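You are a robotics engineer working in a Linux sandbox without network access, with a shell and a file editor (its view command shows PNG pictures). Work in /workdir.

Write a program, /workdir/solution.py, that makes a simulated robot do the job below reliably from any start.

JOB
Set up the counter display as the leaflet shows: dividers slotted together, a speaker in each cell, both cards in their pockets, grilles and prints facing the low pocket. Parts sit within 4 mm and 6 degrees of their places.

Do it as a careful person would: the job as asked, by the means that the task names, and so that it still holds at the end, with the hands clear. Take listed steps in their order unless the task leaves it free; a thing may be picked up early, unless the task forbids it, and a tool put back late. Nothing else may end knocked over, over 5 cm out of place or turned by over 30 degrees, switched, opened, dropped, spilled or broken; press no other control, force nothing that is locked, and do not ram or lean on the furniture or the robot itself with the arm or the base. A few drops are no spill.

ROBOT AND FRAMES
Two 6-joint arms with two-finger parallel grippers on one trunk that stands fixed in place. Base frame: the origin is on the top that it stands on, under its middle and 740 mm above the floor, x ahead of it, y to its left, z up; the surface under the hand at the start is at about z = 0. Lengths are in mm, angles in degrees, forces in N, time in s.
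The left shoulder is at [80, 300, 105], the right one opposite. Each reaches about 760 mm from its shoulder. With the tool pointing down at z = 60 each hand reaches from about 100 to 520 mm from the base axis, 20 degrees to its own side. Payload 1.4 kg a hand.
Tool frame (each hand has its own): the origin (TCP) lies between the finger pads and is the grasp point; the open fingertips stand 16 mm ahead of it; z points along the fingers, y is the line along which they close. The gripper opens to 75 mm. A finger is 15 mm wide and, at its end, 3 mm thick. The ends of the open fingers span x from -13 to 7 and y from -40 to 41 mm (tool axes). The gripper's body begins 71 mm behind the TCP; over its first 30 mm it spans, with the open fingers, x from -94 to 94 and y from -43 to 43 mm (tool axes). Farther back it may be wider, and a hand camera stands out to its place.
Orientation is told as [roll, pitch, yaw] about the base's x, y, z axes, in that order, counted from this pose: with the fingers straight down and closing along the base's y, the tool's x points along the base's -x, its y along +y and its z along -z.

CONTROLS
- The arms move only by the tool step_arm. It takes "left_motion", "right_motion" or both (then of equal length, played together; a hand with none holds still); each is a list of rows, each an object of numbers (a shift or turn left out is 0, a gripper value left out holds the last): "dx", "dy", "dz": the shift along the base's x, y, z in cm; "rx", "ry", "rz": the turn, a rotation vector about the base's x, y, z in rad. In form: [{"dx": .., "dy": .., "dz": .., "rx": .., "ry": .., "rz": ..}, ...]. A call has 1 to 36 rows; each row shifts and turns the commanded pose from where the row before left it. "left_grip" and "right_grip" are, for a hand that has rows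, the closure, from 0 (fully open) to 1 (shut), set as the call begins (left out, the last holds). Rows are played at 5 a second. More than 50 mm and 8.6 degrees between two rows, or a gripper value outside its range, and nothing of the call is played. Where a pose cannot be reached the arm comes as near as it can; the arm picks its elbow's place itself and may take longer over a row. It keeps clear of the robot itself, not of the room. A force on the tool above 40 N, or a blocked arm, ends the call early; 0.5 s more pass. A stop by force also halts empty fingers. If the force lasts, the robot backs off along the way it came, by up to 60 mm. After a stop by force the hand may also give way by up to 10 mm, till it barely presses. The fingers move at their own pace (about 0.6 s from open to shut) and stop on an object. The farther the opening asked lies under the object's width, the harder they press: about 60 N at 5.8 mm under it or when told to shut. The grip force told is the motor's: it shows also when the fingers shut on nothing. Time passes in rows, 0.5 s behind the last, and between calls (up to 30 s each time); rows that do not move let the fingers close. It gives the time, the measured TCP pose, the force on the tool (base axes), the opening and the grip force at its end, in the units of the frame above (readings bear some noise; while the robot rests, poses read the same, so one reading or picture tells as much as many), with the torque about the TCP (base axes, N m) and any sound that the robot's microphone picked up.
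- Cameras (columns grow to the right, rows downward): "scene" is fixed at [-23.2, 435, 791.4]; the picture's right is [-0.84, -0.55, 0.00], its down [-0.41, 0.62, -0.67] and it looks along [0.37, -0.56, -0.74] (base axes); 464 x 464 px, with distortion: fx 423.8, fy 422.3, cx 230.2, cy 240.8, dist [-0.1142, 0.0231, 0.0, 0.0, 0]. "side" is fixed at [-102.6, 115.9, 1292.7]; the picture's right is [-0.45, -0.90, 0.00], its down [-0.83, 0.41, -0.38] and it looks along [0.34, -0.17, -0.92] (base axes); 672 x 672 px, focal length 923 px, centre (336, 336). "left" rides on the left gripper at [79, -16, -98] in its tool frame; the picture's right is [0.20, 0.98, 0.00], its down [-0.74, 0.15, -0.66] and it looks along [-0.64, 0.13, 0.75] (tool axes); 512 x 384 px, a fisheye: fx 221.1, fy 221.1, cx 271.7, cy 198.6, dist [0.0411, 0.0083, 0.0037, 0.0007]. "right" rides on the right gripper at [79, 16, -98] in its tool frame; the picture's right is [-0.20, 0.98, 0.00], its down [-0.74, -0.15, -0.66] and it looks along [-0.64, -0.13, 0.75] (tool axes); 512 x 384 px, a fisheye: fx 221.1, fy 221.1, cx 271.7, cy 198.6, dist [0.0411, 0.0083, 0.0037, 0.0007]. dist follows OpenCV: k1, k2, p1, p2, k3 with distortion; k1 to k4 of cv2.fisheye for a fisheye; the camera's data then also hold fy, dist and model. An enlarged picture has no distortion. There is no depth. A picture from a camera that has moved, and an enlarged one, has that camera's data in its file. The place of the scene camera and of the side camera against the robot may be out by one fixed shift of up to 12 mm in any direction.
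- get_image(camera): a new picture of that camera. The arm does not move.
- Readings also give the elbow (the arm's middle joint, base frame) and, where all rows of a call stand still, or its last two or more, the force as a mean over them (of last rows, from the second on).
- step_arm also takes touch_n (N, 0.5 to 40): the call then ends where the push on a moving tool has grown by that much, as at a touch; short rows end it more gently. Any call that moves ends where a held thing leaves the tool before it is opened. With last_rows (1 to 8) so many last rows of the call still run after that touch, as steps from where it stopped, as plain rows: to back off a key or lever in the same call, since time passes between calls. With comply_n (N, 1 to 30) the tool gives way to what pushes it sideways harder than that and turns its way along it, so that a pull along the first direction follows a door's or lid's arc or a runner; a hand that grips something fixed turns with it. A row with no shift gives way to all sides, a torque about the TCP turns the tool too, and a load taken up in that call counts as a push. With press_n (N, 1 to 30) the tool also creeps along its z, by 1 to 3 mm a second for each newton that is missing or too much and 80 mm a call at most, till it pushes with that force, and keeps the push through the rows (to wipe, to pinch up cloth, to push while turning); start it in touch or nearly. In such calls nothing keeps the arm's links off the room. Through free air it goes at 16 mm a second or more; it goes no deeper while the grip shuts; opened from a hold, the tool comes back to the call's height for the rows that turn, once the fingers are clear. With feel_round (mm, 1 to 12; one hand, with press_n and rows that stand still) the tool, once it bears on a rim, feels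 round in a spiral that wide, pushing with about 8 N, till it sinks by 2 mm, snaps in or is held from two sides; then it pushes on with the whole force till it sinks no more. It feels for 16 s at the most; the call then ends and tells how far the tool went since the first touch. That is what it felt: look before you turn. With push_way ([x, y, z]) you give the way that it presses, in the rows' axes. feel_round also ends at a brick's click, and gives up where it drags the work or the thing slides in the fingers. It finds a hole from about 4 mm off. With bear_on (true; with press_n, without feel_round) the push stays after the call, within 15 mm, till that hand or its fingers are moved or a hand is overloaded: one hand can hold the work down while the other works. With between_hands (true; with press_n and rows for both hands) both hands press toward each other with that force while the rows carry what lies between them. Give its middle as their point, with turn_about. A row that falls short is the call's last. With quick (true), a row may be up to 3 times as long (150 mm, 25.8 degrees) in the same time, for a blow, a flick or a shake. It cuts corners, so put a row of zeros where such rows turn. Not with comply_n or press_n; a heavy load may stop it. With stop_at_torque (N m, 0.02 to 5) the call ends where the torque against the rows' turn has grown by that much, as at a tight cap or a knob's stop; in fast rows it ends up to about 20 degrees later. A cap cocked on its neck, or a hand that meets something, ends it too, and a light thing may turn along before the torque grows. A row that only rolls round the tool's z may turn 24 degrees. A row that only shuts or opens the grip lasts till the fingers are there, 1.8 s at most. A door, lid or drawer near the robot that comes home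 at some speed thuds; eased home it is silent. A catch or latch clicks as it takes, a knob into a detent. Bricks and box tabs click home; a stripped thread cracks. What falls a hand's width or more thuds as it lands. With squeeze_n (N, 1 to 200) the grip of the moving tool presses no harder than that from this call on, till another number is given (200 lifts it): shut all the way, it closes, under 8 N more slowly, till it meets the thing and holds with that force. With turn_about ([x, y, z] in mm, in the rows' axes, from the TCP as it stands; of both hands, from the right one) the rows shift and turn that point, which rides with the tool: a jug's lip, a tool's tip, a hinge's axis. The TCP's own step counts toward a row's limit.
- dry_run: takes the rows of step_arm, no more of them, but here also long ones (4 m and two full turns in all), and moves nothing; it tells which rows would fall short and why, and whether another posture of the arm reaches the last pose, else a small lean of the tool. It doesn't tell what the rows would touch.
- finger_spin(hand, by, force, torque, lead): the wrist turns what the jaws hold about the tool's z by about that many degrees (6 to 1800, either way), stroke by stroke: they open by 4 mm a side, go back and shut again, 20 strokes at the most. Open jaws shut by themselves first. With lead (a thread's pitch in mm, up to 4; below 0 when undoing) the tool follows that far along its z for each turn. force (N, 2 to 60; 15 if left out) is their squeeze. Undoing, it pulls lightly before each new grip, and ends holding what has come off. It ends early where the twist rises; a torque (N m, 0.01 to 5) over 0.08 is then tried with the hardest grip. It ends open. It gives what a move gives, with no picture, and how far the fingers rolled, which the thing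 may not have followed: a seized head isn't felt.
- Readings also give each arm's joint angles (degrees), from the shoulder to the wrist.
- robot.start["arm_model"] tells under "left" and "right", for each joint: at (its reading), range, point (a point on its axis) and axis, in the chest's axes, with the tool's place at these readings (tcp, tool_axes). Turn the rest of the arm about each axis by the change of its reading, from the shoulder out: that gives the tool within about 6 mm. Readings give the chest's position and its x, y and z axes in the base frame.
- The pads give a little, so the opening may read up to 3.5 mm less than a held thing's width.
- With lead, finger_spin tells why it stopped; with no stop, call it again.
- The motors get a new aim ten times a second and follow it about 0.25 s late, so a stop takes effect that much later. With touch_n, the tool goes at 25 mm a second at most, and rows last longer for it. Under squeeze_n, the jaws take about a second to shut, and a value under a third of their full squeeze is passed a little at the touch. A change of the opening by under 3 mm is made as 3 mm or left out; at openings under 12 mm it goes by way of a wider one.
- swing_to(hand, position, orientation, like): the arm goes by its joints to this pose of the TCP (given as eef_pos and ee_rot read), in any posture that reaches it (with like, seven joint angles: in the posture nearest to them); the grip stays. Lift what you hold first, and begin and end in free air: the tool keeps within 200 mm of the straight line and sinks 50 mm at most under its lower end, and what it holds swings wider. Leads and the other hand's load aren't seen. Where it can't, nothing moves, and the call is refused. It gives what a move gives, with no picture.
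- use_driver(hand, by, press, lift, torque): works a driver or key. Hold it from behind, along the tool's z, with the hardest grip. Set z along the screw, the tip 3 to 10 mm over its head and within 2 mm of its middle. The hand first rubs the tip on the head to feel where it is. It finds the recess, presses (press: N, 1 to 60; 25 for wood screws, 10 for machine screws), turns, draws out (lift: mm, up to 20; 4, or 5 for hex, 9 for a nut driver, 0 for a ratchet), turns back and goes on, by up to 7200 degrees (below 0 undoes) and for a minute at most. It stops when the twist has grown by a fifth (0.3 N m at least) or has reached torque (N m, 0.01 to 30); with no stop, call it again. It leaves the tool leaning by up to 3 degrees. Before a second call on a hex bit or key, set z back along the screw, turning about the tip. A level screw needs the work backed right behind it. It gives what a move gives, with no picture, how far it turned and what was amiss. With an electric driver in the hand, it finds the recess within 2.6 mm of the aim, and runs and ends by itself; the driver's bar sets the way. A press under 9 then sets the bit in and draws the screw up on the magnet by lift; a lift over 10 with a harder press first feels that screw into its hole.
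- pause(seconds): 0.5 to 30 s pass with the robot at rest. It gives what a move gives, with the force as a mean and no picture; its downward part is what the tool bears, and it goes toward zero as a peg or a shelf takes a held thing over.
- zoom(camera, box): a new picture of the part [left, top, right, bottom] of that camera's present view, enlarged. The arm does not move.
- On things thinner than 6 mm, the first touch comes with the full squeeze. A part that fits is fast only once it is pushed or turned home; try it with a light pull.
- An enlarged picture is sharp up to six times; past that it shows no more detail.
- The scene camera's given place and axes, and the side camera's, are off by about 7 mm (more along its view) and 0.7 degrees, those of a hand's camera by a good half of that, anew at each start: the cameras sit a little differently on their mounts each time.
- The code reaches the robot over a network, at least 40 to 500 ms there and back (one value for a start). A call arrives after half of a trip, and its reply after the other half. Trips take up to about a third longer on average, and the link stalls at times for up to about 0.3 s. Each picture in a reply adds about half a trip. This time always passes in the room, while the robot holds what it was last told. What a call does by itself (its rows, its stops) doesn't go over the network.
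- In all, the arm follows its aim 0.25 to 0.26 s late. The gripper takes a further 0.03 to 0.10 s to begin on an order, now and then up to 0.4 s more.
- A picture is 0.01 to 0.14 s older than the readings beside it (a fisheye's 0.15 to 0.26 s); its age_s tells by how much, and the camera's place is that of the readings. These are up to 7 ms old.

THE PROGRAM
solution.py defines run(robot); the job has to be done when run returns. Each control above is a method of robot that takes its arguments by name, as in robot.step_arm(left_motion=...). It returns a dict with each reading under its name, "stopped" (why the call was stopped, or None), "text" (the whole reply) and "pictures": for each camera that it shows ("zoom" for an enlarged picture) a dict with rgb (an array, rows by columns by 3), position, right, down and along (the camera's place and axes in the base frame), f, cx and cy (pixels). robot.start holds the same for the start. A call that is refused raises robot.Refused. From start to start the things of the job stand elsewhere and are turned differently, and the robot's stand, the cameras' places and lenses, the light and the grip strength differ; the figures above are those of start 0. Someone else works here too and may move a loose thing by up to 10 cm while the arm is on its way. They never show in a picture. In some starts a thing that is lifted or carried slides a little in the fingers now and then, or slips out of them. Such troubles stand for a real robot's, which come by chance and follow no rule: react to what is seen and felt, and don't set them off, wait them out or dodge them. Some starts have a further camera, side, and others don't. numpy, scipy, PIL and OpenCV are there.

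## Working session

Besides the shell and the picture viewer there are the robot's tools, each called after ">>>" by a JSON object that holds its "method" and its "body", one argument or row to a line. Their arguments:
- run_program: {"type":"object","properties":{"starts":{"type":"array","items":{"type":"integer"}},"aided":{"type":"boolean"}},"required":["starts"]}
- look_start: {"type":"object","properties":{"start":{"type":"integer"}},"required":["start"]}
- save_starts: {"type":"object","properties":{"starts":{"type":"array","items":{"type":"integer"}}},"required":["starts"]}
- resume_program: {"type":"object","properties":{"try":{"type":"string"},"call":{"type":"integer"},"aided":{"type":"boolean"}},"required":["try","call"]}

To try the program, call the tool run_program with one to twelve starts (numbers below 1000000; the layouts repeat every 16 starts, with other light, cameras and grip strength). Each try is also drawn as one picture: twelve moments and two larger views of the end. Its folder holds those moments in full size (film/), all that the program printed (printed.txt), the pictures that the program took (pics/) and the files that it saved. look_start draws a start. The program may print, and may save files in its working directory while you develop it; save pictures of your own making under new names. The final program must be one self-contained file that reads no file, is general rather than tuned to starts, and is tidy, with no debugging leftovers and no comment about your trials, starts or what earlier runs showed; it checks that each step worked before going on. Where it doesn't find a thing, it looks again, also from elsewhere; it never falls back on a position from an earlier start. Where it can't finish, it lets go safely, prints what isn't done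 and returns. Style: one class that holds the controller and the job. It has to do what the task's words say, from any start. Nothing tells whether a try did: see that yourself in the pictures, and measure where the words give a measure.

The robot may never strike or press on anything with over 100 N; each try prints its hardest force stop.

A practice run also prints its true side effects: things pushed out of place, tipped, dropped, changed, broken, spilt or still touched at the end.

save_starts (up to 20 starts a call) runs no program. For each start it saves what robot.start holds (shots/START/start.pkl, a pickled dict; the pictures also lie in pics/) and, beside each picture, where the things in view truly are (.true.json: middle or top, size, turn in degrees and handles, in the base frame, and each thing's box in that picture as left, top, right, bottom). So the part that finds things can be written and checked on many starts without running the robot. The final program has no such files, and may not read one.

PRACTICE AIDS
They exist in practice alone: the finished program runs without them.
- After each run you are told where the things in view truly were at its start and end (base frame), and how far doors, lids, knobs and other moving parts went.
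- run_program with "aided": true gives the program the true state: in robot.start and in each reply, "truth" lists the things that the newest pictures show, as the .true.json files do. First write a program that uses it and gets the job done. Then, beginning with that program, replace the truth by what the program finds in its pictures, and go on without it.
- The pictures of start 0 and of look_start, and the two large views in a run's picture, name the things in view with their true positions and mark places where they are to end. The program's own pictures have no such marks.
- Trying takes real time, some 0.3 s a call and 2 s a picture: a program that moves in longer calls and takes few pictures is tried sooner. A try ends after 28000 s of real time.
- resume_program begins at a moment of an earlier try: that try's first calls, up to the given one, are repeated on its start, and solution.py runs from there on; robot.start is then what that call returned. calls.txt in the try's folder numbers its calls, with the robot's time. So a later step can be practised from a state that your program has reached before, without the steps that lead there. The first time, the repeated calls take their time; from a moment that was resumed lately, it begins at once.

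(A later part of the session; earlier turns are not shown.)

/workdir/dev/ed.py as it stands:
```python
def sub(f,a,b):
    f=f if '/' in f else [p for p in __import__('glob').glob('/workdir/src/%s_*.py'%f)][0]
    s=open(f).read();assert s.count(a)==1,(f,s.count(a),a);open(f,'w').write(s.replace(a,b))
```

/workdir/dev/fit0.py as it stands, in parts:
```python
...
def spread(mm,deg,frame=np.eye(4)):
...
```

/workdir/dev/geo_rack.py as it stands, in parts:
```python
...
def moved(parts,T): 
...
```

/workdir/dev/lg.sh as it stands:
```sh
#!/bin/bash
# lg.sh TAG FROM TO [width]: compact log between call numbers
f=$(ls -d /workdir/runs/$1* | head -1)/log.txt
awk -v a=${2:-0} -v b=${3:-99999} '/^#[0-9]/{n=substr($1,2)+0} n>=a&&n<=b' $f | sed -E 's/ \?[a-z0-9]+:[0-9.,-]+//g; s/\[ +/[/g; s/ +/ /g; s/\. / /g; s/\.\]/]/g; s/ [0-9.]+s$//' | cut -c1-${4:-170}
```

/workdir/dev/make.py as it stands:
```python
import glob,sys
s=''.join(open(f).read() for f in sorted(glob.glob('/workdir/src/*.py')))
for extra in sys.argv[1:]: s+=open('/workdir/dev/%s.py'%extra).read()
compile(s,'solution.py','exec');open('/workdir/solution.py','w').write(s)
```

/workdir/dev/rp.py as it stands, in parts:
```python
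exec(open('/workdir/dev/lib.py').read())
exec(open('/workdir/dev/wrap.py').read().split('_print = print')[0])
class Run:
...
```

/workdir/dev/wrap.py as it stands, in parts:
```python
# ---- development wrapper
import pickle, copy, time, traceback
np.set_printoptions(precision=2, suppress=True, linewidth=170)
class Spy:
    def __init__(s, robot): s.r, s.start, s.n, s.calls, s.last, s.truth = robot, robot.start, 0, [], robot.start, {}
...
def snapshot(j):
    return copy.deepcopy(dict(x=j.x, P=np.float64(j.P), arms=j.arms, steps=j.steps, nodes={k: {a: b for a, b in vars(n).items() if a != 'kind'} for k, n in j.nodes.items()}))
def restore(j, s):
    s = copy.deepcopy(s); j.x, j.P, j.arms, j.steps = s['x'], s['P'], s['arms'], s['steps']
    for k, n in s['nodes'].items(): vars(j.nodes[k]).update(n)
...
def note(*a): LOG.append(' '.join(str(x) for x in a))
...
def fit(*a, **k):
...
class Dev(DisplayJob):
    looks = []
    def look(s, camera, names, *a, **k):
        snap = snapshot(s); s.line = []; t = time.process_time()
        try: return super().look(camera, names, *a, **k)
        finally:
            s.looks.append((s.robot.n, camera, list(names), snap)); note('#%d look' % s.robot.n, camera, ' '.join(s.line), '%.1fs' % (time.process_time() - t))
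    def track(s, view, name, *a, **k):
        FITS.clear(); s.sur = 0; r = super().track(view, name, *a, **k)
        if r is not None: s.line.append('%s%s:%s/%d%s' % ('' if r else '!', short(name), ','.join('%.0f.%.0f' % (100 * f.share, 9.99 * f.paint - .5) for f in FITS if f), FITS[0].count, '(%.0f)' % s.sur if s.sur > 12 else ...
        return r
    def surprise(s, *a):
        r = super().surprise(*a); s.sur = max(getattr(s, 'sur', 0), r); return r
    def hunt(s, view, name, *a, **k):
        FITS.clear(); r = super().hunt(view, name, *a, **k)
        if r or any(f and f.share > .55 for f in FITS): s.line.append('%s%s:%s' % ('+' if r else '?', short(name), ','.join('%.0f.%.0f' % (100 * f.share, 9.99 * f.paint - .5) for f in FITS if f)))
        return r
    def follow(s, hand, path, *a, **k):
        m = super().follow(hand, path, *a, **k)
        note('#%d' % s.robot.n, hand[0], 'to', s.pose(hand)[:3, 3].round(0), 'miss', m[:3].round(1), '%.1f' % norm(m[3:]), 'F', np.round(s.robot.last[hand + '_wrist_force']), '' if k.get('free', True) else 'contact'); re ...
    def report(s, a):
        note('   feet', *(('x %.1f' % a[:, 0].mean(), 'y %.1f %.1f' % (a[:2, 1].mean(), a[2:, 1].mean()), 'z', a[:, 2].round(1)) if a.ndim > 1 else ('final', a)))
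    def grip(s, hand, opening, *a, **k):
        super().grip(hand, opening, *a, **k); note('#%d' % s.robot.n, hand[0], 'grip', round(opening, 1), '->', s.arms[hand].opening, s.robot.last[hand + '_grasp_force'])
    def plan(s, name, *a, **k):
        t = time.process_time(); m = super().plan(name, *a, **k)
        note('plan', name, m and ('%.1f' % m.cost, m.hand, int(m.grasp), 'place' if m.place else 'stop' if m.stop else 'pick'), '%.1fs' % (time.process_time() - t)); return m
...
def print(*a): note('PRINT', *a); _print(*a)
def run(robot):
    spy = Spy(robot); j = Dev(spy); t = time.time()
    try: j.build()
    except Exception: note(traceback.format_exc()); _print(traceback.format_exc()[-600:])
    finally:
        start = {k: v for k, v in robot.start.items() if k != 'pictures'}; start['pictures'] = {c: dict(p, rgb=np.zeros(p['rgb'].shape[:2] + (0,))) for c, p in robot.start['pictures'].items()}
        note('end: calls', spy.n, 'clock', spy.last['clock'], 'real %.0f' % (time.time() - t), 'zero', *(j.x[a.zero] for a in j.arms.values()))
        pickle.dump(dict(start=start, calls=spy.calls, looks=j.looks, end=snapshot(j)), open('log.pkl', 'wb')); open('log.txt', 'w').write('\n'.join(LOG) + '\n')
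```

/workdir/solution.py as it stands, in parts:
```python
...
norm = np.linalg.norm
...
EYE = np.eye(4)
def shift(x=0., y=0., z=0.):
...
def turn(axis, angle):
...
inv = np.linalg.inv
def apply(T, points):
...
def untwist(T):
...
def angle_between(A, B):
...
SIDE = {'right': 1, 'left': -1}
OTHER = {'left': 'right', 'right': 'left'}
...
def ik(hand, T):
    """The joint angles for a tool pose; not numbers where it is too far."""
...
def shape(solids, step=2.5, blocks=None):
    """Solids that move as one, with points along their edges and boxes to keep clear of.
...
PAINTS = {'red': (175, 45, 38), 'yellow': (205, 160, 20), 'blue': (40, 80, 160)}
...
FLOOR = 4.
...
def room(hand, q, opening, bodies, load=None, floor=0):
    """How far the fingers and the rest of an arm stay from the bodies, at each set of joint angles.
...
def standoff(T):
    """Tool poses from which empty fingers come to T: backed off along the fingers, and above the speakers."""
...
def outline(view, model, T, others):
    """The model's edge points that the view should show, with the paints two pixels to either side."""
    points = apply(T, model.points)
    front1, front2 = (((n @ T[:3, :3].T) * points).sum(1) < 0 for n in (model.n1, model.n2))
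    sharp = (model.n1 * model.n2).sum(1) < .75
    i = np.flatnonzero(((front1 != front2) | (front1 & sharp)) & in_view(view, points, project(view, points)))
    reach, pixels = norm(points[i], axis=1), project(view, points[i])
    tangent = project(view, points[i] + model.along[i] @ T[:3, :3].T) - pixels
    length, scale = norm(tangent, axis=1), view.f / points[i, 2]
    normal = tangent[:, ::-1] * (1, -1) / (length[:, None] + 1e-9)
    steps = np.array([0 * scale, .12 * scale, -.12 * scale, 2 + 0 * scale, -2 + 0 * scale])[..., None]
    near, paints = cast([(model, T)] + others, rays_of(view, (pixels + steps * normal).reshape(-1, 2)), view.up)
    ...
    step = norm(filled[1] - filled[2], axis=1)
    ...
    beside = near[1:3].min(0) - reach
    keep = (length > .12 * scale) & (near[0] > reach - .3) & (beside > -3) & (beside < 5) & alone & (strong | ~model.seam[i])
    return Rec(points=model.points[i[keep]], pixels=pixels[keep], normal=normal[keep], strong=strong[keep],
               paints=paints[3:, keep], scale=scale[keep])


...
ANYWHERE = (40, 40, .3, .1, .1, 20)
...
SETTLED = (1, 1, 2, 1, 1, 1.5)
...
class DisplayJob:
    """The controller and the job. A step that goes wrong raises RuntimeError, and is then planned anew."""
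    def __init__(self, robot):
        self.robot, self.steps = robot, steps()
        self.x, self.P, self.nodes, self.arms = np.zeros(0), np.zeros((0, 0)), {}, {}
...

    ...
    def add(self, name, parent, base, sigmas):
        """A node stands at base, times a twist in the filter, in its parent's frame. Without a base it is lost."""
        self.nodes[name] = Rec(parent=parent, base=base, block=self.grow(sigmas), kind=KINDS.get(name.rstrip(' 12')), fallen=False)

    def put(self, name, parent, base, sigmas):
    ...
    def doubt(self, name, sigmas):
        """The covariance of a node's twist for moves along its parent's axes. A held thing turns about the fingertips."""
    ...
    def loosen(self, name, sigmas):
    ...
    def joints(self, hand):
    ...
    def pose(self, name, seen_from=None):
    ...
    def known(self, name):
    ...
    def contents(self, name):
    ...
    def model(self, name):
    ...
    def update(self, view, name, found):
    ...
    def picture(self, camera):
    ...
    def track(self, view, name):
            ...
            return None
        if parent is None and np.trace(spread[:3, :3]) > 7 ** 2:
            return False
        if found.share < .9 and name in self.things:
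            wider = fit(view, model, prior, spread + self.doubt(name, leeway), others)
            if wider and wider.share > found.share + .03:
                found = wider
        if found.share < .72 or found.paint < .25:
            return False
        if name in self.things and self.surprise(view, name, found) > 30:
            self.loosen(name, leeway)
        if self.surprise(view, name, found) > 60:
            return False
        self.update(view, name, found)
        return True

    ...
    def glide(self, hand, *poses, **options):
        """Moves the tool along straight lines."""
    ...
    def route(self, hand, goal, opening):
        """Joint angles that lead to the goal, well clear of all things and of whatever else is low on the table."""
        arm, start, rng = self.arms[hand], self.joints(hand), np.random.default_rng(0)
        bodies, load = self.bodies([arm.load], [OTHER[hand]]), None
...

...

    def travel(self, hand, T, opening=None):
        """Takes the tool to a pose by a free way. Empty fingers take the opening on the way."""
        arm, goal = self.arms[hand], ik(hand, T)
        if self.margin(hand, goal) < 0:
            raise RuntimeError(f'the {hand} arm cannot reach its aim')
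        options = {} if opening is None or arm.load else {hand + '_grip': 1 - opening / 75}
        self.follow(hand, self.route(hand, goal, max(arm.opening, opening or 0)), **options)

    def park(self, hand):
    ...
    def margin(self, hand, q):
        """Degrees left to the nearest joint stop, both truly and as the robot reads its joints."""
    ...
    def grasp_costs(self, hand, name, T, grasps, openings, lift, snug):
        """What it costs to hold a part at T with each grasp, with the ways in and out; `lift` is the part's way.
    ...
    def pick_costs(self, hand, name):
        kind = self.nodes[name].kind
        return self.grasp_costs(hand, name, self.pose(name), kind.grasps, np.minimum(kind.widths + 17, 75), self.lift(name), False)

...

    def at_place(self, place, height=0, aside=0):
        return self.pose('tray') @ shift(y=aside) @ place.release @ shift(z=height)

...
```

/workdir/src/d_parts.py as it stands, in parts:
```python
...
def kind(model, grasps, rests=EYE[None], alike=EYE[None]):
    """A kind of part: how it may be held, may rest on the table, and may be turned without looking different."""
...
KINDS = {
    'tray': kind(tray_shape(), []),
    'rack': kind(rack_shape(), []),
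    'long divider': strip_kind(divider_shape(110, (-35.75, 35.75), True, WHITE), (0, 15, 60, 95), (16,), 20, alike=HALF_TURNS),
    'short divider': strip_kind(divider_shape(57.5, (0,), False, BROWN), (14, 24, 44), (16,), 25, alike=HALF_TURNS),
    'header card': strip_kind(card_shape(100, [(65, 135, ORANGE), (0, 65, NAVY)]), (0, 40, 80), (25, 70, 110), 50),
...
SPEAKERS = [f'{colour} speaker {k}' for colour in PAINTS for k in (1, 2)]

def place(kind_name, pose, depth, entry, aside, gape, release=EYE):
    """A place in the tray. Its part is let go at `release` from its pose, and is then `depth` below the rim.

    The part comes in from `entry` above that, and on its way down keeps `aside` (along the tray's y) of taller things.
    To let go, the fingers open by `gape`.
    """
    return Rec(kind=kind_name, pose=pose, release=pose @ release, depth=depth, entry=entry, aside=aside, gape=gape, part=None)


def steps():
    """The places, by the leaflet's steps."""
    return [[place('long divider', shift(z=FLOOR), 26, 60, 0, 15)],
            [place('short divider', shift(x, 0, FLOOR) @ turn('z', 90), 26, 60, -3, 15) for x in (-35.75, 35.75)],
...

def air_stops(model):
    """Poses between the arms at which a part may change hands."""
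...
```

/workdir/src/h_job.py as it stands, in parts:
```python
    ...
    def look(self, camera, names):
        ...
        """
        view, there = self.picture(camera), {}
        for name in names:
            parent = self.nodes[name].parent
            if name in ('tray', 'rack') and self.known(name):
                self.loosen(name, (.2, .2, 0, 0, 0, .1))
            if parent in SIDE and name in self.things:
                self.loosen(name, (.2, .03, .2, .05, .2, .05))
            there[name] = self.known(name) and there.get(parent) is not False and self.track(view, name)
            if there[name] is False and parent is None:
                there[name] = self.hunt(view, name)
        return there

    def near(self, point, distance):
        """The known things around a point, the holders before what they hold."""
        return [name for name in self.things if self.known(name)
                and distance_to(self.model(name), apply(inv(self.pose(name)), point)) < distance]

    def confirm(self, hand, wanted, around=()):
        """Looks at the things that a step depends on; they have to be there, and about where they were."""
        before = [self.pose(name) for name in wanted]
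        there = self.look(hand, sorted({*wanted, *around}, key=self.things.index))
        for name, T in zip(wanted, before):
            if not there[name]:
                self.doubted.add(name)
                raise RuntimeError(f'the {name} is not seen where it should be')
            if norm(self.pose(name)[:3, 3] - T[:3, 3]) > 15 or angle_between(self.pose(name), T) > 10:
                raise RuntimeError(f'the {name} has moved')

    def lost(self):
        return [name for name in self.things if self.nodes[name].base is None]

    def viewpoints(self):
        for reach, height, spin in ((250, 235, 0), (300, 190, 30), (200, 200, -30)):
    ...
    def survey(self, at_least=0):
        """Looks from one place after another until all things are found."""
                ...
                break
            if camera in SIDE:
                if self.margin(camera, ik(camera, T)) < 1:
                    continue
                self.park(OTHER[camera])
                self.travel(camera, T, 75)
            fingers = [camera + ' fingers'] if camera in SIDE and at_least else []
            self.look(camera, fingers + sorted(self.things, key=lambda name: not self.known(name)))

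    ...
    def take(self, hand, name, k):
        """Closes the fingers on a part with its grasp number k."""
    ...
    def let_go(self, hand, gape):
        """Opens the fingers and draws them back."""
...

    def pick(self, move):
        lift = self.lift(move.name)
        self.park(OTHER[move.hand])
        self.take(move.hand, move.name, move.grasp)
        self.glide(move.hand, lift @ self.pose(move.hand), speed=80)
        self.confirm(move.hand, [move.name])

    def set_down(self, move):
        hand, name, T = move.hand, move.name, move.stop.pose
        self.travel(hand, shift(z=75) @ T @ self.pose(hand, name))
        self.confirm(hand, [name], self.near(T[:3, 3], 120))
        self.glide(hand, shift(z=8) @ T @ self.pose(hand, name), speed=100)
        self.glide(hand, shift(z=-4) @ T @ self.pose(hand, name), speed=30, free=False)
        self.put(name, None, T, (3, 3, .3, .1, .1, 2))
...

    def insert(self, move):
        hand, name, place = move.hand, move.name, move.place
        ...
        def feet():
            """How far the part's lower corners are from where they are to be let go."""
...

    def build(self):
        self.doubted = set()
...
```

View /workdir/v/a.png

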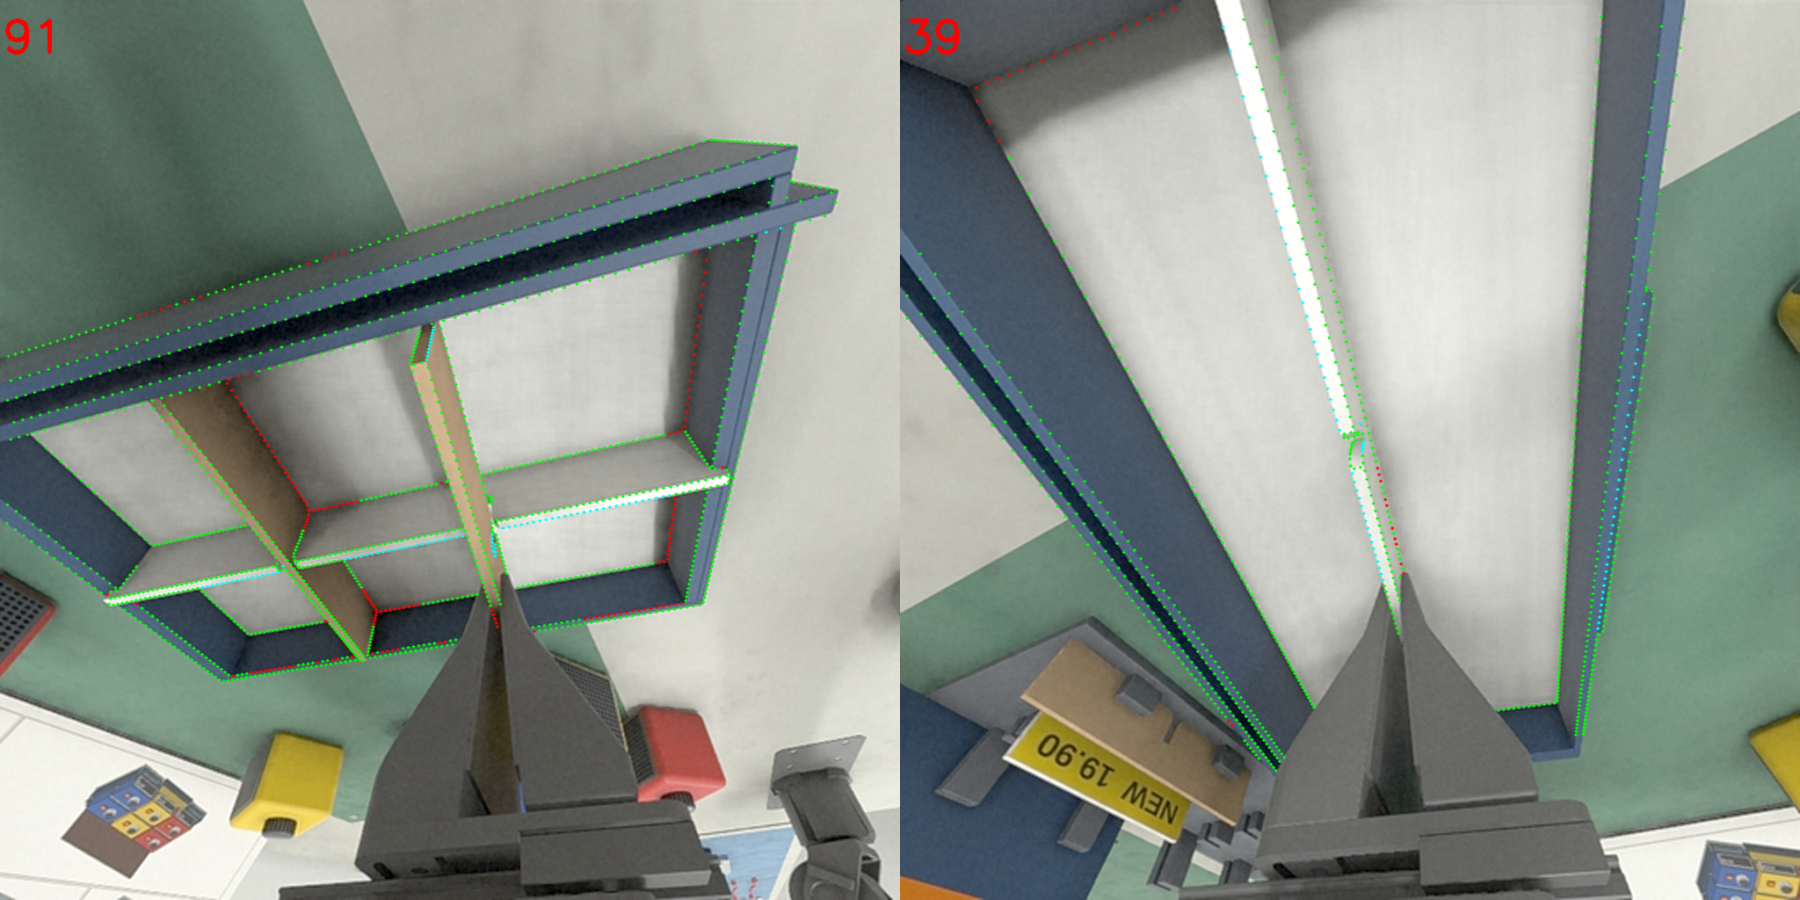

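```bash
cd /workdir && python3 - <<'E'
exec(open('/workdir/dev/ed.py').read())
# junction edges lie in shade: use them, but do not count them
sub('c',"""    keep = (length > .12 * scale) & (near[0] > reach - .3) & (beside > -3) & (beside < 5) & alone & (strong | ~model.seam[i])
    return Rec(points=model.points[i[keep]], pixels=pixels[keep], normal=normal[keep], strong=strong[keep],""",
"""    keep = (length > .12 * scale) & (near[0] > reach - .3) & (beside > -3) & (beside < 5) & alone & (strong | ~model.seam[i])
    in_corner = (front1 != front2)[i] & (near[1:3].max(0) < reach + 3)
    return Rec(points=model.points[i[keep]], pixels=pixels[keep], normal=normal[keep], strong=(strong & ~in_corner)[keep],""")
sub('d','''def place(kind_name, pose, depth, entry, aside, gape, release=EYE):''','''def place(kind_name, pose, depth, entry, aside, guide, gape, release=EYE):''')
sub('d','''    To let go, the fingers open by `gape`.
    """
    return Rec(kind=kind_name, pose=pose, release=pose @ release, depth=depth, entry=entry, aside=aside, gape=gape, part=None)''',
'''    It passes the rim pushed by `guide` against a wall that stands higher. To let go, the fingers open by `gape`.
    """
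    return Rec(kind=kind_name, pose=pose, release=pose @ release, depth=depth, entry=entry, aside=aside, guide=guide, gape=gape, part=None)''')
s=open('src/d_parts.py').read();i=s.index("    return [[place('long");k=s.index('def air_stops')
open('src/d_parts.py','w').write(s[:i]+'''    return [[place('long divider', shift(z=FLOOR), 26, 60, 0, 0, 15)],
            [place('short divider', shift(x, 0, FLOOR) @ turn('z', 90), 26, 60, -3, 2, 15) for x in (-35.75, 35.75)],
            *([place(colour + ' speaker', shift(x, y, FLOOR), 26, 82, -3, guide, 4) for colour, x in zip(PAINTS, (-71.8, 0, 71.8))]
              for y, guide in ((29.8, 1), (-29.8, 0))),
            [place('header card', shift(0, 63.2, FLOOR), 38, 56, 14, 0, 15)],
            [place('price card', shift(0, -63.2, FLOOR), 8, 50, -14, 2, 4.5, shift(z=10) @ turn('x', 6) @ shift(z=-4))]]


'''+s[k:])
sub('e',"""        if parent is None and np.trace(spread[:3, :3]) > 7 ** 2:
            return False
        if found.share < .9 and name in self.things:
            wider = fit(view, model, prior, spread + self.doubt(name, leeway), others)
            if wider and wider.share > found.share + .03:
                found = wider
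        if found.share < .72 or found.paint < .25:
            return False
        if name in self.things and self.surprise(view, name, found) > 30:
            self.loosen(name, leeway)
        if self.surprise(view, name, found) > 60:
            return False
""","""        if name in self.things and np.trace(spread[:3, :3]) > 7 ** 2:
            return False
        for width, enough in ((1, .97), (9, .8)) if parent else ((1, .9),):
            if found.share < enough and name in self.things:
                wider = fit(view, model, prior, spread + self.doubt(name, leeway) * width, others)
                if wider and wider.share > found.share + .03 * width ** .5:
                    found = wider
        if found.share < .72 or found.paint < .25:
            return False
        for width in (1, 3):
            if name in self.things and self.surprise(view, name, found) > 30:
                self.loosen(name, np.multiply(leeway, width))
        if self.surprise(view, name, found) > 60:
            return False
""")
sub('e',"self.robot, self.steps = robot, steps()","self.robot, self.steps, self.rng = robot, steps(), np.random.default_rng(0)")
sub('e',"kind=KINDS.get(name.rstrip(' 12')), fallen=False)","kind=KINDS.get(name.rstrip(' 12')),\n                               missed=0, fallen=False, snags={})")
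sub('f',"arm, start, rng = self.arms[hand], self.joints(hand), np.random.default_rng(0)","arm, start, rng = self.arms[hand], self.joints(hand), self.rng")
sub('f','''    def travel(self, hand, T, opening=None):
        """Takes the tool to a pose by a free way. Empty fingers take the opening on the way."""
        arm, goal = self.arms[hand], ik(hand, T)
        if self.margin(hand, goal) < 0:
            raise RuntimeError(f'the {hand} arm cannot reach its aim')
''','''    def rise(self, hand):
        """Takes a hand, and what it holds, out from among other things, as far as it can reach."""
        arm, T = self.arms[hand], self.pose(hand)
        if arm.load:
            lowest = apply(self.pose(arm.load), self.nodes[arm.load].kind.balls[:, :3])[:, 2].min()
            goal = shift(z=max((78 if arm.load in SPEAKERS else 58) - lowest, 0)) @ T
        else:
            bodies = self.bodies(hands=[])
            goal = standoff(T) if T[2, 3] < 90 or room(hand, self.joints(hand)[None], arm.opening, bodies)[0] < 14 else T
        way = between(T, goal, 8)
        way = way[np.logical_and.accumulate(self.margin(hand, ik(hand, way)) > -1)]
        if len(way) and norm(way[-1, :3, 3] - T[:3, 3]) > 8:
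            self.glide(hand, way[-1], speed=80)

    def travel(self, hand, T, opening=None):
        """Takes the tool to a pose by a free way. Empty fingers take the opening on the way."""
        arm, goal = self.arms[hand], ik(hand, T)
        if self.margin(hand, goal) < 0:
            raise RuntimeError(f'the {hand} arm cannot reach its aim')
''')
sub('g',"""        return self.grasp_costs(hand, name, self.pose(name), kind.grasps, np.minimum(kind.widths + 17, 75), self.lift(name), False)""",
"""        costs = self.grasp_costs(hand, name, self.pose(name), kind.grasps, np.minimum(kind.widths + 17, 75), self.lift(name), False)
        return costs + self.nodes[name].snags.get(hand, 0)""")
s=open('src/h_job.py').read()
def between(a,b,new):
    global s
    i=s.index(a);k=s.index(b,i) if b else len(s);s=s[:i]+new+s[k:]
between("        view, there = self.picture(camera), {}","    def near(",'''        view, there = self.picture(camera), {}
        for name in names:
            if name in there:
                continue
            parent = self.nodes[name].parent
            if name == 'tray' and self.known(name):
                self.loosen(name, (.3, .3, 0, 0, 0, .15))
            if parent in SIDE and name in self.things:
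                self.loosen(name, (.2, .03, .2, .05, .2, .05))
            there[name] = self.known(name) and self.track(view, name)
            if there[name] is False and parent is None:
                parts = {part: self.track(view, part) for part in self.contents(name) if self.known(name)}
                there.update(parts if any(parts.values()) else {})
                there[name] = any(parts.values()) or self.hunt(view, name)
        for name in filter(there.get, there):
            self.nodes[name].missed = 0
        return there

''')
between("        for name, T in zip(wanted, before):","    def viewpoints",'''        for name, T in zip(wanted, before):
            if not there[name]:
                self.nodes[name].missed += 1
                raise RuntimeError(f'the {name} is not seen where it should be')
            if self.nodes[name].parent not in SIDE and (norm(self.pose(name)[:3, 3] - T[:3, 3]) > 15 or angle_between(self.pose(name), T) > 10):
                raise RuntimeError(f'the {name} has moved')

    def lost(self):
        return [name for name in self.things if not self.known(name) or self.nodes[name].missed and not self.nodes[name].parent]

''')
between("            if camera in SIDE:\n                if self.margin","            fingers = ",'''            if camera in SIDE:
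                try:
                    self.park(OTHER[camera])
                    self.travel(camera, T, 75)
                except RuntimeError:
                    continue
''')
between("    def pick(self","    def set_down",'''    def pick(self, move):
        lift, node = self.lift(move.name), self.nodes[move.name]
        self.park(OTHER[move.hand])
        try:
            self.take(move.hand, move.name, move.grasp)
        except RuntimeError:
            alike = angle_between(node.kind.grasps, node.kind.grasps[move.grasp]) < 15
            node.snags[move.hand] = node.snags.get(move.hand, 0) + alike * .7
            raise
        self.glide(move.hand, lift @ self.pose(move.hand), speed=80)
        self.confirm(move.hand, [move.name])

''')
between("    def insert(self","    def report",'''    def feet(self, move):
        """How far the part's lower corners are from where they are to be let go."""
        corners = self.nodes[move.name].kind.feet
        return apply(inv(self.at_place(move.place)) @ self.pose(move.name) @ inv(move.flip), corners) - corners

    def tool_for(self, move, height, aside=0, along=0):
        """The tool pose that holds the part at a height over its place, and aside of it along the tray's y and x."""
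        return self.at_place(move.place, height, aside, along) @ move.flip @ self.pose(move.hand, move.name)

    def enter(self, move, offset):
        """One try at the rim: lines the part up over it, comes down, and if it bears on the rim, circles with a light push."""
        hand, place, (x, y) = move.hand, move.place, offset
        hover = place.depth + (7 if place.guide and place.depth > 10 else 4)
        for _ in range(3):
            self.glide(hand, self.tool_for(move, hover, y, x), speed=40)
            self.confirm(hand, [move.name, 'tray'])
            self.report(self.feet(move))
            if np.abs(self.feet(move)[:, :2] - offset).max() < (1.3 if move.name in SPEAKERS else .8):
                break
        self.glide(hand, self.tool_for(move, place.depth + 1, y + place.guide, x),
                   self.tool_for(move, place.depth - 6, y + 1.3 * place.guide, x), speed=20, free=False)
        self.report(self.feet(move))
        if self.feet(move)[:, 2].max() > place.depth - 3:
            turns = np.linspace(0, 1, 33)
            spiral = np.r_[(1.5 + 3.5 * turns) * np.exp(8j * np.pi * turns), 0]
            self.glide(hand, *self.tool_for(move, place.depth - 5, y + spiral.imag, x + spiral.real), speed=40, free=False)
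            self.report(self.feet(move))
        self.confirm(hand, [move.name, 'tray'])
        self.report(self.feet(move))
        return self.feet(move)[:, 2].max() < place.depth - 2

    def insert(self, move):
        hand, name, place = move.hand, move.name, move.place
        self.park(OTHER[hand])
        self.travel(hand, self.tool_for(move, place.entry, place.aside))
        self.confirm(hand, [name, 'tray'], self.contents('tray'))
        self.glide(hand, self.tool_for(move, place.entry - 4, place.aside), self.tool_for(move, place.depth + 10, np.clip(place.aside, -3, 3)), speed=70)
        if not any(self.enter(move, self.rng.normal(0, scatter, 2)) for scatter in (0, 0, .7, 1, 1.5, 2)):
            raise RuntimeError(f'the {name} does not go in')
        self.glide(hand, self.tool_for(move, -3), speed=30, free=False)
        self.confirm(hand, [name, 'tray'])
        self.report(self.feet(move))
        self.put(name, 'tray', place.pose @ move.flip, SETTLED)
        place.part = name
        self.let_go(hand, place.gape)
        self.confirm(hand, [name, 'tray'], self.contents('tray'))
        self.report(untwist(inv(place.pose @ move.flip) @ self.pose(name, 'tray')))

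''')
between("    def build(self)",None,'''    def recover(self):
        """Gets the hands clear, and finds again what has been dropped or moved."""
        for hand, arm in self.arms.items():
            if arm.load:
                self.grip(hand, 0)
                node = self.nodes[arm.load]
                if arm.opening < node.kind.widths[arm.grasp] / 3:
                    self.put(arm.load, None, None, ANYWHERE)
                    arm.load, node.fallen = None, True
            self.rise(hand)
        self.survey()

    def prepare(self):
        for hand in SIDE:
            self.glide(hand, shift(-20, 0, 90) @ self.pose(hand) @ turn('y', -20))
        self.survey(5)

    def build(self):
        troubles = 0
        for step in self.steps:
            while places := [place for place in step if place.part is None]:
                try:
                    self.advance(places)
                except RuntimeError as trouble:
                    print(trouble)
                    troubles += 1
                    if troubles > 5:
                        return
                    self.recover()
        for hand in SIDE:
            self.park(hand)


def run(robot):
    job = DisplayJob(robot)
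    job.prepare()
    job.build()
''')
open('src/h_job.py','w').write(s)
sub('g',"""    def at_place(self, place, height=0, aside=0):
        return self.pose('tray') @ shift(y=aside) @ place.release @ shift(z=height)""","""    def at_place(self, place, height=0, aside=0, along=0):
        return self.pose('tray') @ shift(along, aside) @ place.release @ shift(z=height)""")
w='/workdir/dev/wrap.py'
sub(w,"""    spy = Spy(robot); j = Dev(spy); t = time.time()
    try: j.build()
""","""    spy = Spy(robot); t = time.time()
    if RESUME:
        old = pickle.load(open(RESUME[0], 'rb')); spy.start = old['start']; spy.n = RESUME[1]
    j = Dev(spy)
    try:
        if RESUME: restore(j, old['stages'][RESUME[1]])
        else: j.prepare()
        j.build()
""")
sub(w,"start = {k: v for k, v in robot.start.items() if k != 'pictures'}; start['pictures'] = {c: dict(p, rgb=np.zeros(p['rgb'].shape[:2] + (0,))) for c, p in robot.start['pictures'].items()}",
"start = {k: v for k, v in spy.start.items() if k != 'pictures'}; start['pictures'] = {c: dict(p, rgb=np.zeros(p['rgb'].shape[:2] + (0,))) for c, p in spy.start['pictures'].items()}")
sub(w,"looks=j.looks, end","looks=j.looks, stages=j.stages, end")
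sub(w,"    looks = []\n","""    looks, stages = [], {}
    def advance(s, *a):
        s.stages[s.robot.n] = snapshot(s); note('#%d STAGE' % s.robot.n); return super().advance(*a)
    def recover(s, *a):
        s.stages[s.robot.n] = snapshot(s); note('#%d RECOVER' % s.robot.n); return super().recover(*a)
""")
sub(w,"import pickle, copy, time, traceback\n","import pickle, copy, time, traceback\nRESUME = None\n")
sub(w,"P=np.float64(j.P)","P=np.float32(j.P)")
sub(w,"s['x'], s['P'], s['arms']","s['x'], np.float64(s['P']), s['arms']")
sub(w,"""('x %.1f' % a[:, 0].mean(), 'y %.1f %.1f' % (a[:2, 1].mean(), a[2:, 1].mean()), 'z', a[:, 2].round(1))""","""('x %.1f' % a[:, 0].mean(), 'y %.1f %.1f' % (a[:2, 1].mean(), a[2:, 1].mean()), 'z %.1f..%.1f' % (a[:, 2].min(), a[:, 2].max()))""")
open('dev/make.py','w').write('''import glob,sys
s=''.join(open(f).read() for f in sorted(glob.glob('/workdir/src/*.py')))
if sys.argv[1:]: s+=open('/workdir/dev/%s.py'%sys.argv[1]).read()
if sys.argv[2:]: s=s.replace('RESUME = None','RESUME = (%r, %s)'%(glob.glob('/workdir/runs/%s*'%sys.argv[2])[0]+'/log.pkl',sys.argv[3]))
compile(s,'solution.py','exec');open('/workdir/solution.py','w').write(s)
''')
E
sed -i 's/P=np.float32(j.P)/P=np.float64(j.P)/' dev/wrap.py; python3 dev/make.py wrap && python3 dev/rp.py 013_start1 2 900 91 25 39 35 2>&1 | cut -c1-200
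```

```text
#91 look right tra:92.8/685 lon:100.9/150 sho1:100.9/115 sho2:100.9/110 0.3s
#25 look right !rac:72.9,72.9/316 hea:99.9/253 pri:96.9,99.9/187 lon:93.9,95.9/253 sho1:100.9/130 sho2:100.7/88 0.5s
#39 look right tra:99.9/389 lon:99.9/73 0.1s
#35 look right tra:99.9/525 lon:100.9/133 0.2s
```

>>> {"method": "run_program", "body": {
  "starts": [1]
}}

```text
start 1: the program ran to its end; ended at 245 s after 156 calls; force stops 0; side effects: show yellow1 is still touched; picture: runs/014_start1/film.png
truly, at the start (base frame, mm): blue display tray middle [247.0, -152.0, 21.0], turned 168.0 degrees; long divider middle [365.0, -356.0, 21.0], turned -180.0 degrees; short divider middle [436.0, -292.0, 21.0], turned -180.0 degrees; short divider middle [294.0, -292.0, 21.0], turned -180.0 degrees; small red speaker middle [446.0, -208.0, 34.0], turned -95.0 degrees; small red speaker middle [191.0, 97.0, 34.0], turned 48.0 degrees; small yellow speaker middle [452.0, 4.0, 34.0], turned 25.0 degrees; small yellow speaker middle [237.0, -3.0, 34.0], turned -59.0 degrees; small blue speaker middle [329.0, 33.0, 34.0], turned -101.0 degrees; small blue speaker middle [344.0, 171.0, 34.0], turned -167.0 degrees; header card middle [365.0, -388.0, 74.0], turned -180.0 degrees; price card middle [300.0, -324.0, 24.0], turned -180.0 degrees; circuit board middle [375.0, -495.0, 22.0], turned -93.0 degrees; battery pack middle [245.0, -500.0, 8.0], turned -86.0 degrees; white battery clip middle [305.0, -535.0, 7.0], turned -90.0 degrees; leaflet middle [630.0, -130.0, 133.0], turned -90.0 degrees
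truly, at the end (base frame, mm): blue display tray middle [241.0, -158.0, 21.0], turned 168.0 degrees; long divider middle [241.0, -157.0, 19.0], turned 168.0 degrees; short divider middle [206.0, -150.0, 19.0], turned -108.0 degrees; short divider middle [276.0, -165.0, 19.0], turned -102.0 degrees; small red speaker middle [446.0, -208.0, 34.0], turned -95.0 degrees; small red speaker middle [191.0, 97.0, 34.0], turned 48.0 degrees; small yellow speaker middle [452.0, 4.0, 34.0], turned 25.0 degrees; small yellow speaker middle [236.0, -185.0, 38.0], turned 168.0 degrees; small blue speaker middle [329.0, 33.0, 34.0], turned -101.0 degrees; small blue speaker middle [344.0, 171.0, 34.0], turned -167.0 degrees; header card middle [253.0, -388.0, 74.0], turned 180.0 degrees; price card middle [300.0, -324.0, 24.0], turned -180.0 degrees; battery pack middle [245.0, -500.0, 8.0], turned -86.0 degrees; circuit board middle [375.0, -495.0, 22.0], turned -93.0 degrees; white battery clip middle [305.0, -535.0, 7.0], turned -90.0 degrees; leaflet middle [630.0, -130.0, 133.0], turned -90.0 degrees
the yellow speaker 1 is not seen where it should be
the yellow speaker 1 is not seen where it should be
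the yellow speaker 1 is not seen where it should be
the yellow speaker 1 is not seen where it should be
the yellow speaker 1 is not seen where it should be
the yellow speaker 1 is not seen where it should be
```

```bash
cd /workdir && dev/lg.sh 014 30 128 130 | grep -v '^plan\|grip\|STAGE' | grep -v ' r to .*\] $'| sed 's/look right/L/; s/ r to \[[^]]*\]//' | head -120
```

```text
#31 L lon:98.9/175
#33 L tra:99.9/614 lon:99.9/136
#36 L tra:99.9/520 lon:99.9/133
 feet x -0.1 y 1.0 0.7 z 29.0..29.6
#38 L tra:99.9/521 lon:98.9/133
 feet x 0.2 y 0.9 0.6 z 29.2..29.3
#40 L tra:100.9/522 lon:98.9/134
 feet x -1.3 y -0.4 -0.7 z 30.5..31.0
#41 miss [0.5 -0.8 4 ] 0.3 F [-0 1 6] contact
 feet x -0.4 y 0.4 0.1 z 23.5..24.3
#42 miss [-1.5 -1.5 -0.6] 0.1 F [-2 -1 0] contact
 feet x 1.1 y 1.7 1.7 z 20.2..20.6
#43 L tra:100.9/485 lon:98.9/134
 feet x 0.3 y 0.7 0.5 z 19.0..20.5
#44 miss [-2 0.4 3.9] 0.7 F [1 -0 6] contact
#45 L tra:99.9/392 lon:99.9/73
 feet x 2.0 y 0.3 0.1 z -0.4..2.1
#48 L tra:99.9/640 lon:91.9,95.9/67(20)
 feet final [0.46 2.26 0.26 3.3 0.31 0.07]
#50 L tra:100.9/399 rac:95.9/302 pri:99.9/190 sho2:100.9/121
#52 L sho2:98.9/122
#56 L sho2:99.9/74
#58 L tra:99.9/508 lon:97.9/143(36) sho2:100.9/126
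#61 L tra:98.9/392 sho2:99.9/117
 feet x 0.1 y -1.0 -0.9 z 31.8..32.5
#63 L tra:98.9/440 sho2:100.9/125
 feet x -0.4 y 0.1 -0.1 z 33.3..33.6
#64 miss [0.1 0.8 0.6] 0.1 F [-1 1 2] contact
 feet x 1.9 y -0.0 -0.3 z 20.7..20.8
#65 L tra:97.9/431 sho2:99.9/104
 feet x 0.8 y -0.7 -0.3 z 20.4..20.4
#66 miss [0.2 0.7 4 ] 0.3 F [2 2 5] contact
#67 L tra:97.9/433 sho2:100.9/66
 feet x 0.2 y -0.4 -0.5 z 0.3..1.1
#70 L tra:97.9/521 lon:98.9/148 sho2:91.9,91.9/112
 feet final [0.1 -0.33 0.17 -0.02 0.09 -0.01]
#72 L rac:95.9/364 sho1:99.9/123 red1:87.8,88.8/215(15)
#74 L sho1:95.9,95.9/130
#78 L sho1:97.9/73
#80 L tra:94.9/702 lon:96.9,96.9/153 sho1:99.9/125 sho2:99.9/115
#83 L tra:91.9/691 sho1:98.9/115
 feet x 0.8 y -1.1 -0.6 z 32.0..32.2
#85 L tra:91.8/692 sho1:99.9/116
 feet x 0.7 y -0.7 -0.6 z 30.9..31.9
#86 miss [0.5 1.2 0.2] 0.1 F [0 1 1] contact
 feet x 1.2 y 0.4 0.2 z 20.1..20.3
#87 L tra:89.7,89.7/656 sho1:99.9/108
 feet x 0.8 y 0.8 0.1 z 19.7..19.9
#88 miss [-0.3 0.9 4.4] 0.1 F [0 -1 5] contact
#89 L tra:89.9,89.9/569 sho1:100.9/59
 feet x 0.2 y -0.6 -0.4 z 0.2..0.7
#92 L tra:94.9/820 lon:98.9/146 sho1:86.9,86.9/110 sho2:99.9/115
 feet final [-0.04 -0.31 0.38 -0.08 0.03 0.14]
#94 L tra:96.9/311 red2:97.6/199 yel1:92.7/155 blu1:90.9/197
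#96 L yel1:85.6,85.6/160
#100 L !yel1:64.5,62.5,62.5/171
PRINT the yellow speaker 1 is not seen where it should be
#100 RECOVER
#103 L tra:99.9/449 lon:100.9/30 sho1:97.9/113 sho2:100.9/48 yel1:81.5,79.5/181
#106 L tra:95.9/488 yel1:83.5,82.5/159
 feet x 0.6 y 1.2 0.9 z 31.6..32.1
#107 miss [-1.3 -0.2 0.4] 0.3 F [-0 0 0] contact
 feet x 1.4 y 1.8 2.0 z 20.2..20.7
#108 L tra:96.9/503 yel1:80.5,78.5/128
 feet x 0.8 y 1.2 1.3 z 20.1..20.3
#109 miss [-2 -0 3.6] 0.0 F [0 -1 3] contact
#110 L tra:98.8/474 !yel1:67.7,69.7,69.6/127
PRINT the yellow speaker 1 is not seen where it should be
#110 RECOVER
#114 L tra:97.9/448 lon:95.9,98.9/22 sho1:41.9,98.9/114(176) sho2:100.9/48 yel1:81.5,80.5/170
#117 L tra:96.9/471 yel1:80.7,79.7/164
 feet x -1.1 y -0.6 -0.5 z 33.0..33.2
#118 miss [-0 -0.5 1.5] 0.1 F [-0 1 1] contact
 feet x -0.0 y 1.9 1.9 z 21.4..21.5
#119 L tra:97.9/493 yel1:83.5,81.5/155
 feet x -0.5 y 1.5 1.4 z 21.2..21.5
#120 miss [0.4 -0.1 3.6] 0.3 F [3 -0 4] contact
#121 L tra:97.8/481 !yel1:70.7,69.7,67.5/125
PRINT the yellow speaker 1 is not seen where it should be
#121 RECOVER
#125 L tra:98.9/448 sho1:87.9,98.9/114(101) sho2:100.9/48 yel1:81.5,81.5/171
#128 L tra:94.9/492 yel1:83.5,83.5/156
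 feet x 0.1 y 0.9 1.0 z 31.3..31.6
```

```bash
cd /workdir && rm -f v/a.png; python3 dev/rp.py 014_start1 3 640 100 106 110 114 96 121p 2>&1 | cut -c1-200; grep -A1 "plan yellow" runs/014_start1/log.txt | head -3 | cut -c1-100
```

```text
#100 look right !yel1:64.5,62.5,62.5/171 0.4s
#106 look right tra:95.9/488 yel1:83.5,82.5/159 0.3s
#110 look right tra:98.8/474 !yel1:67.7,69.7,69.6/127 0.3s
#114 look right tra:97.9/448 lon:95.9,98.9/22 sho1:41.9,98.9/114(176) sho2:100.9/48 yel1:81.5,80.5/170 0.4s
#96 look right yel1:85.6,85.6/160 0.2s
plan yellow speaker 1 ('0.4', 'right', 65, 'pick') 0.4s
plan yellow speaker 2 None 0.3s
plan blue speaker 1 ('0.6', 'right', 67, 'pick') 0.3s
```

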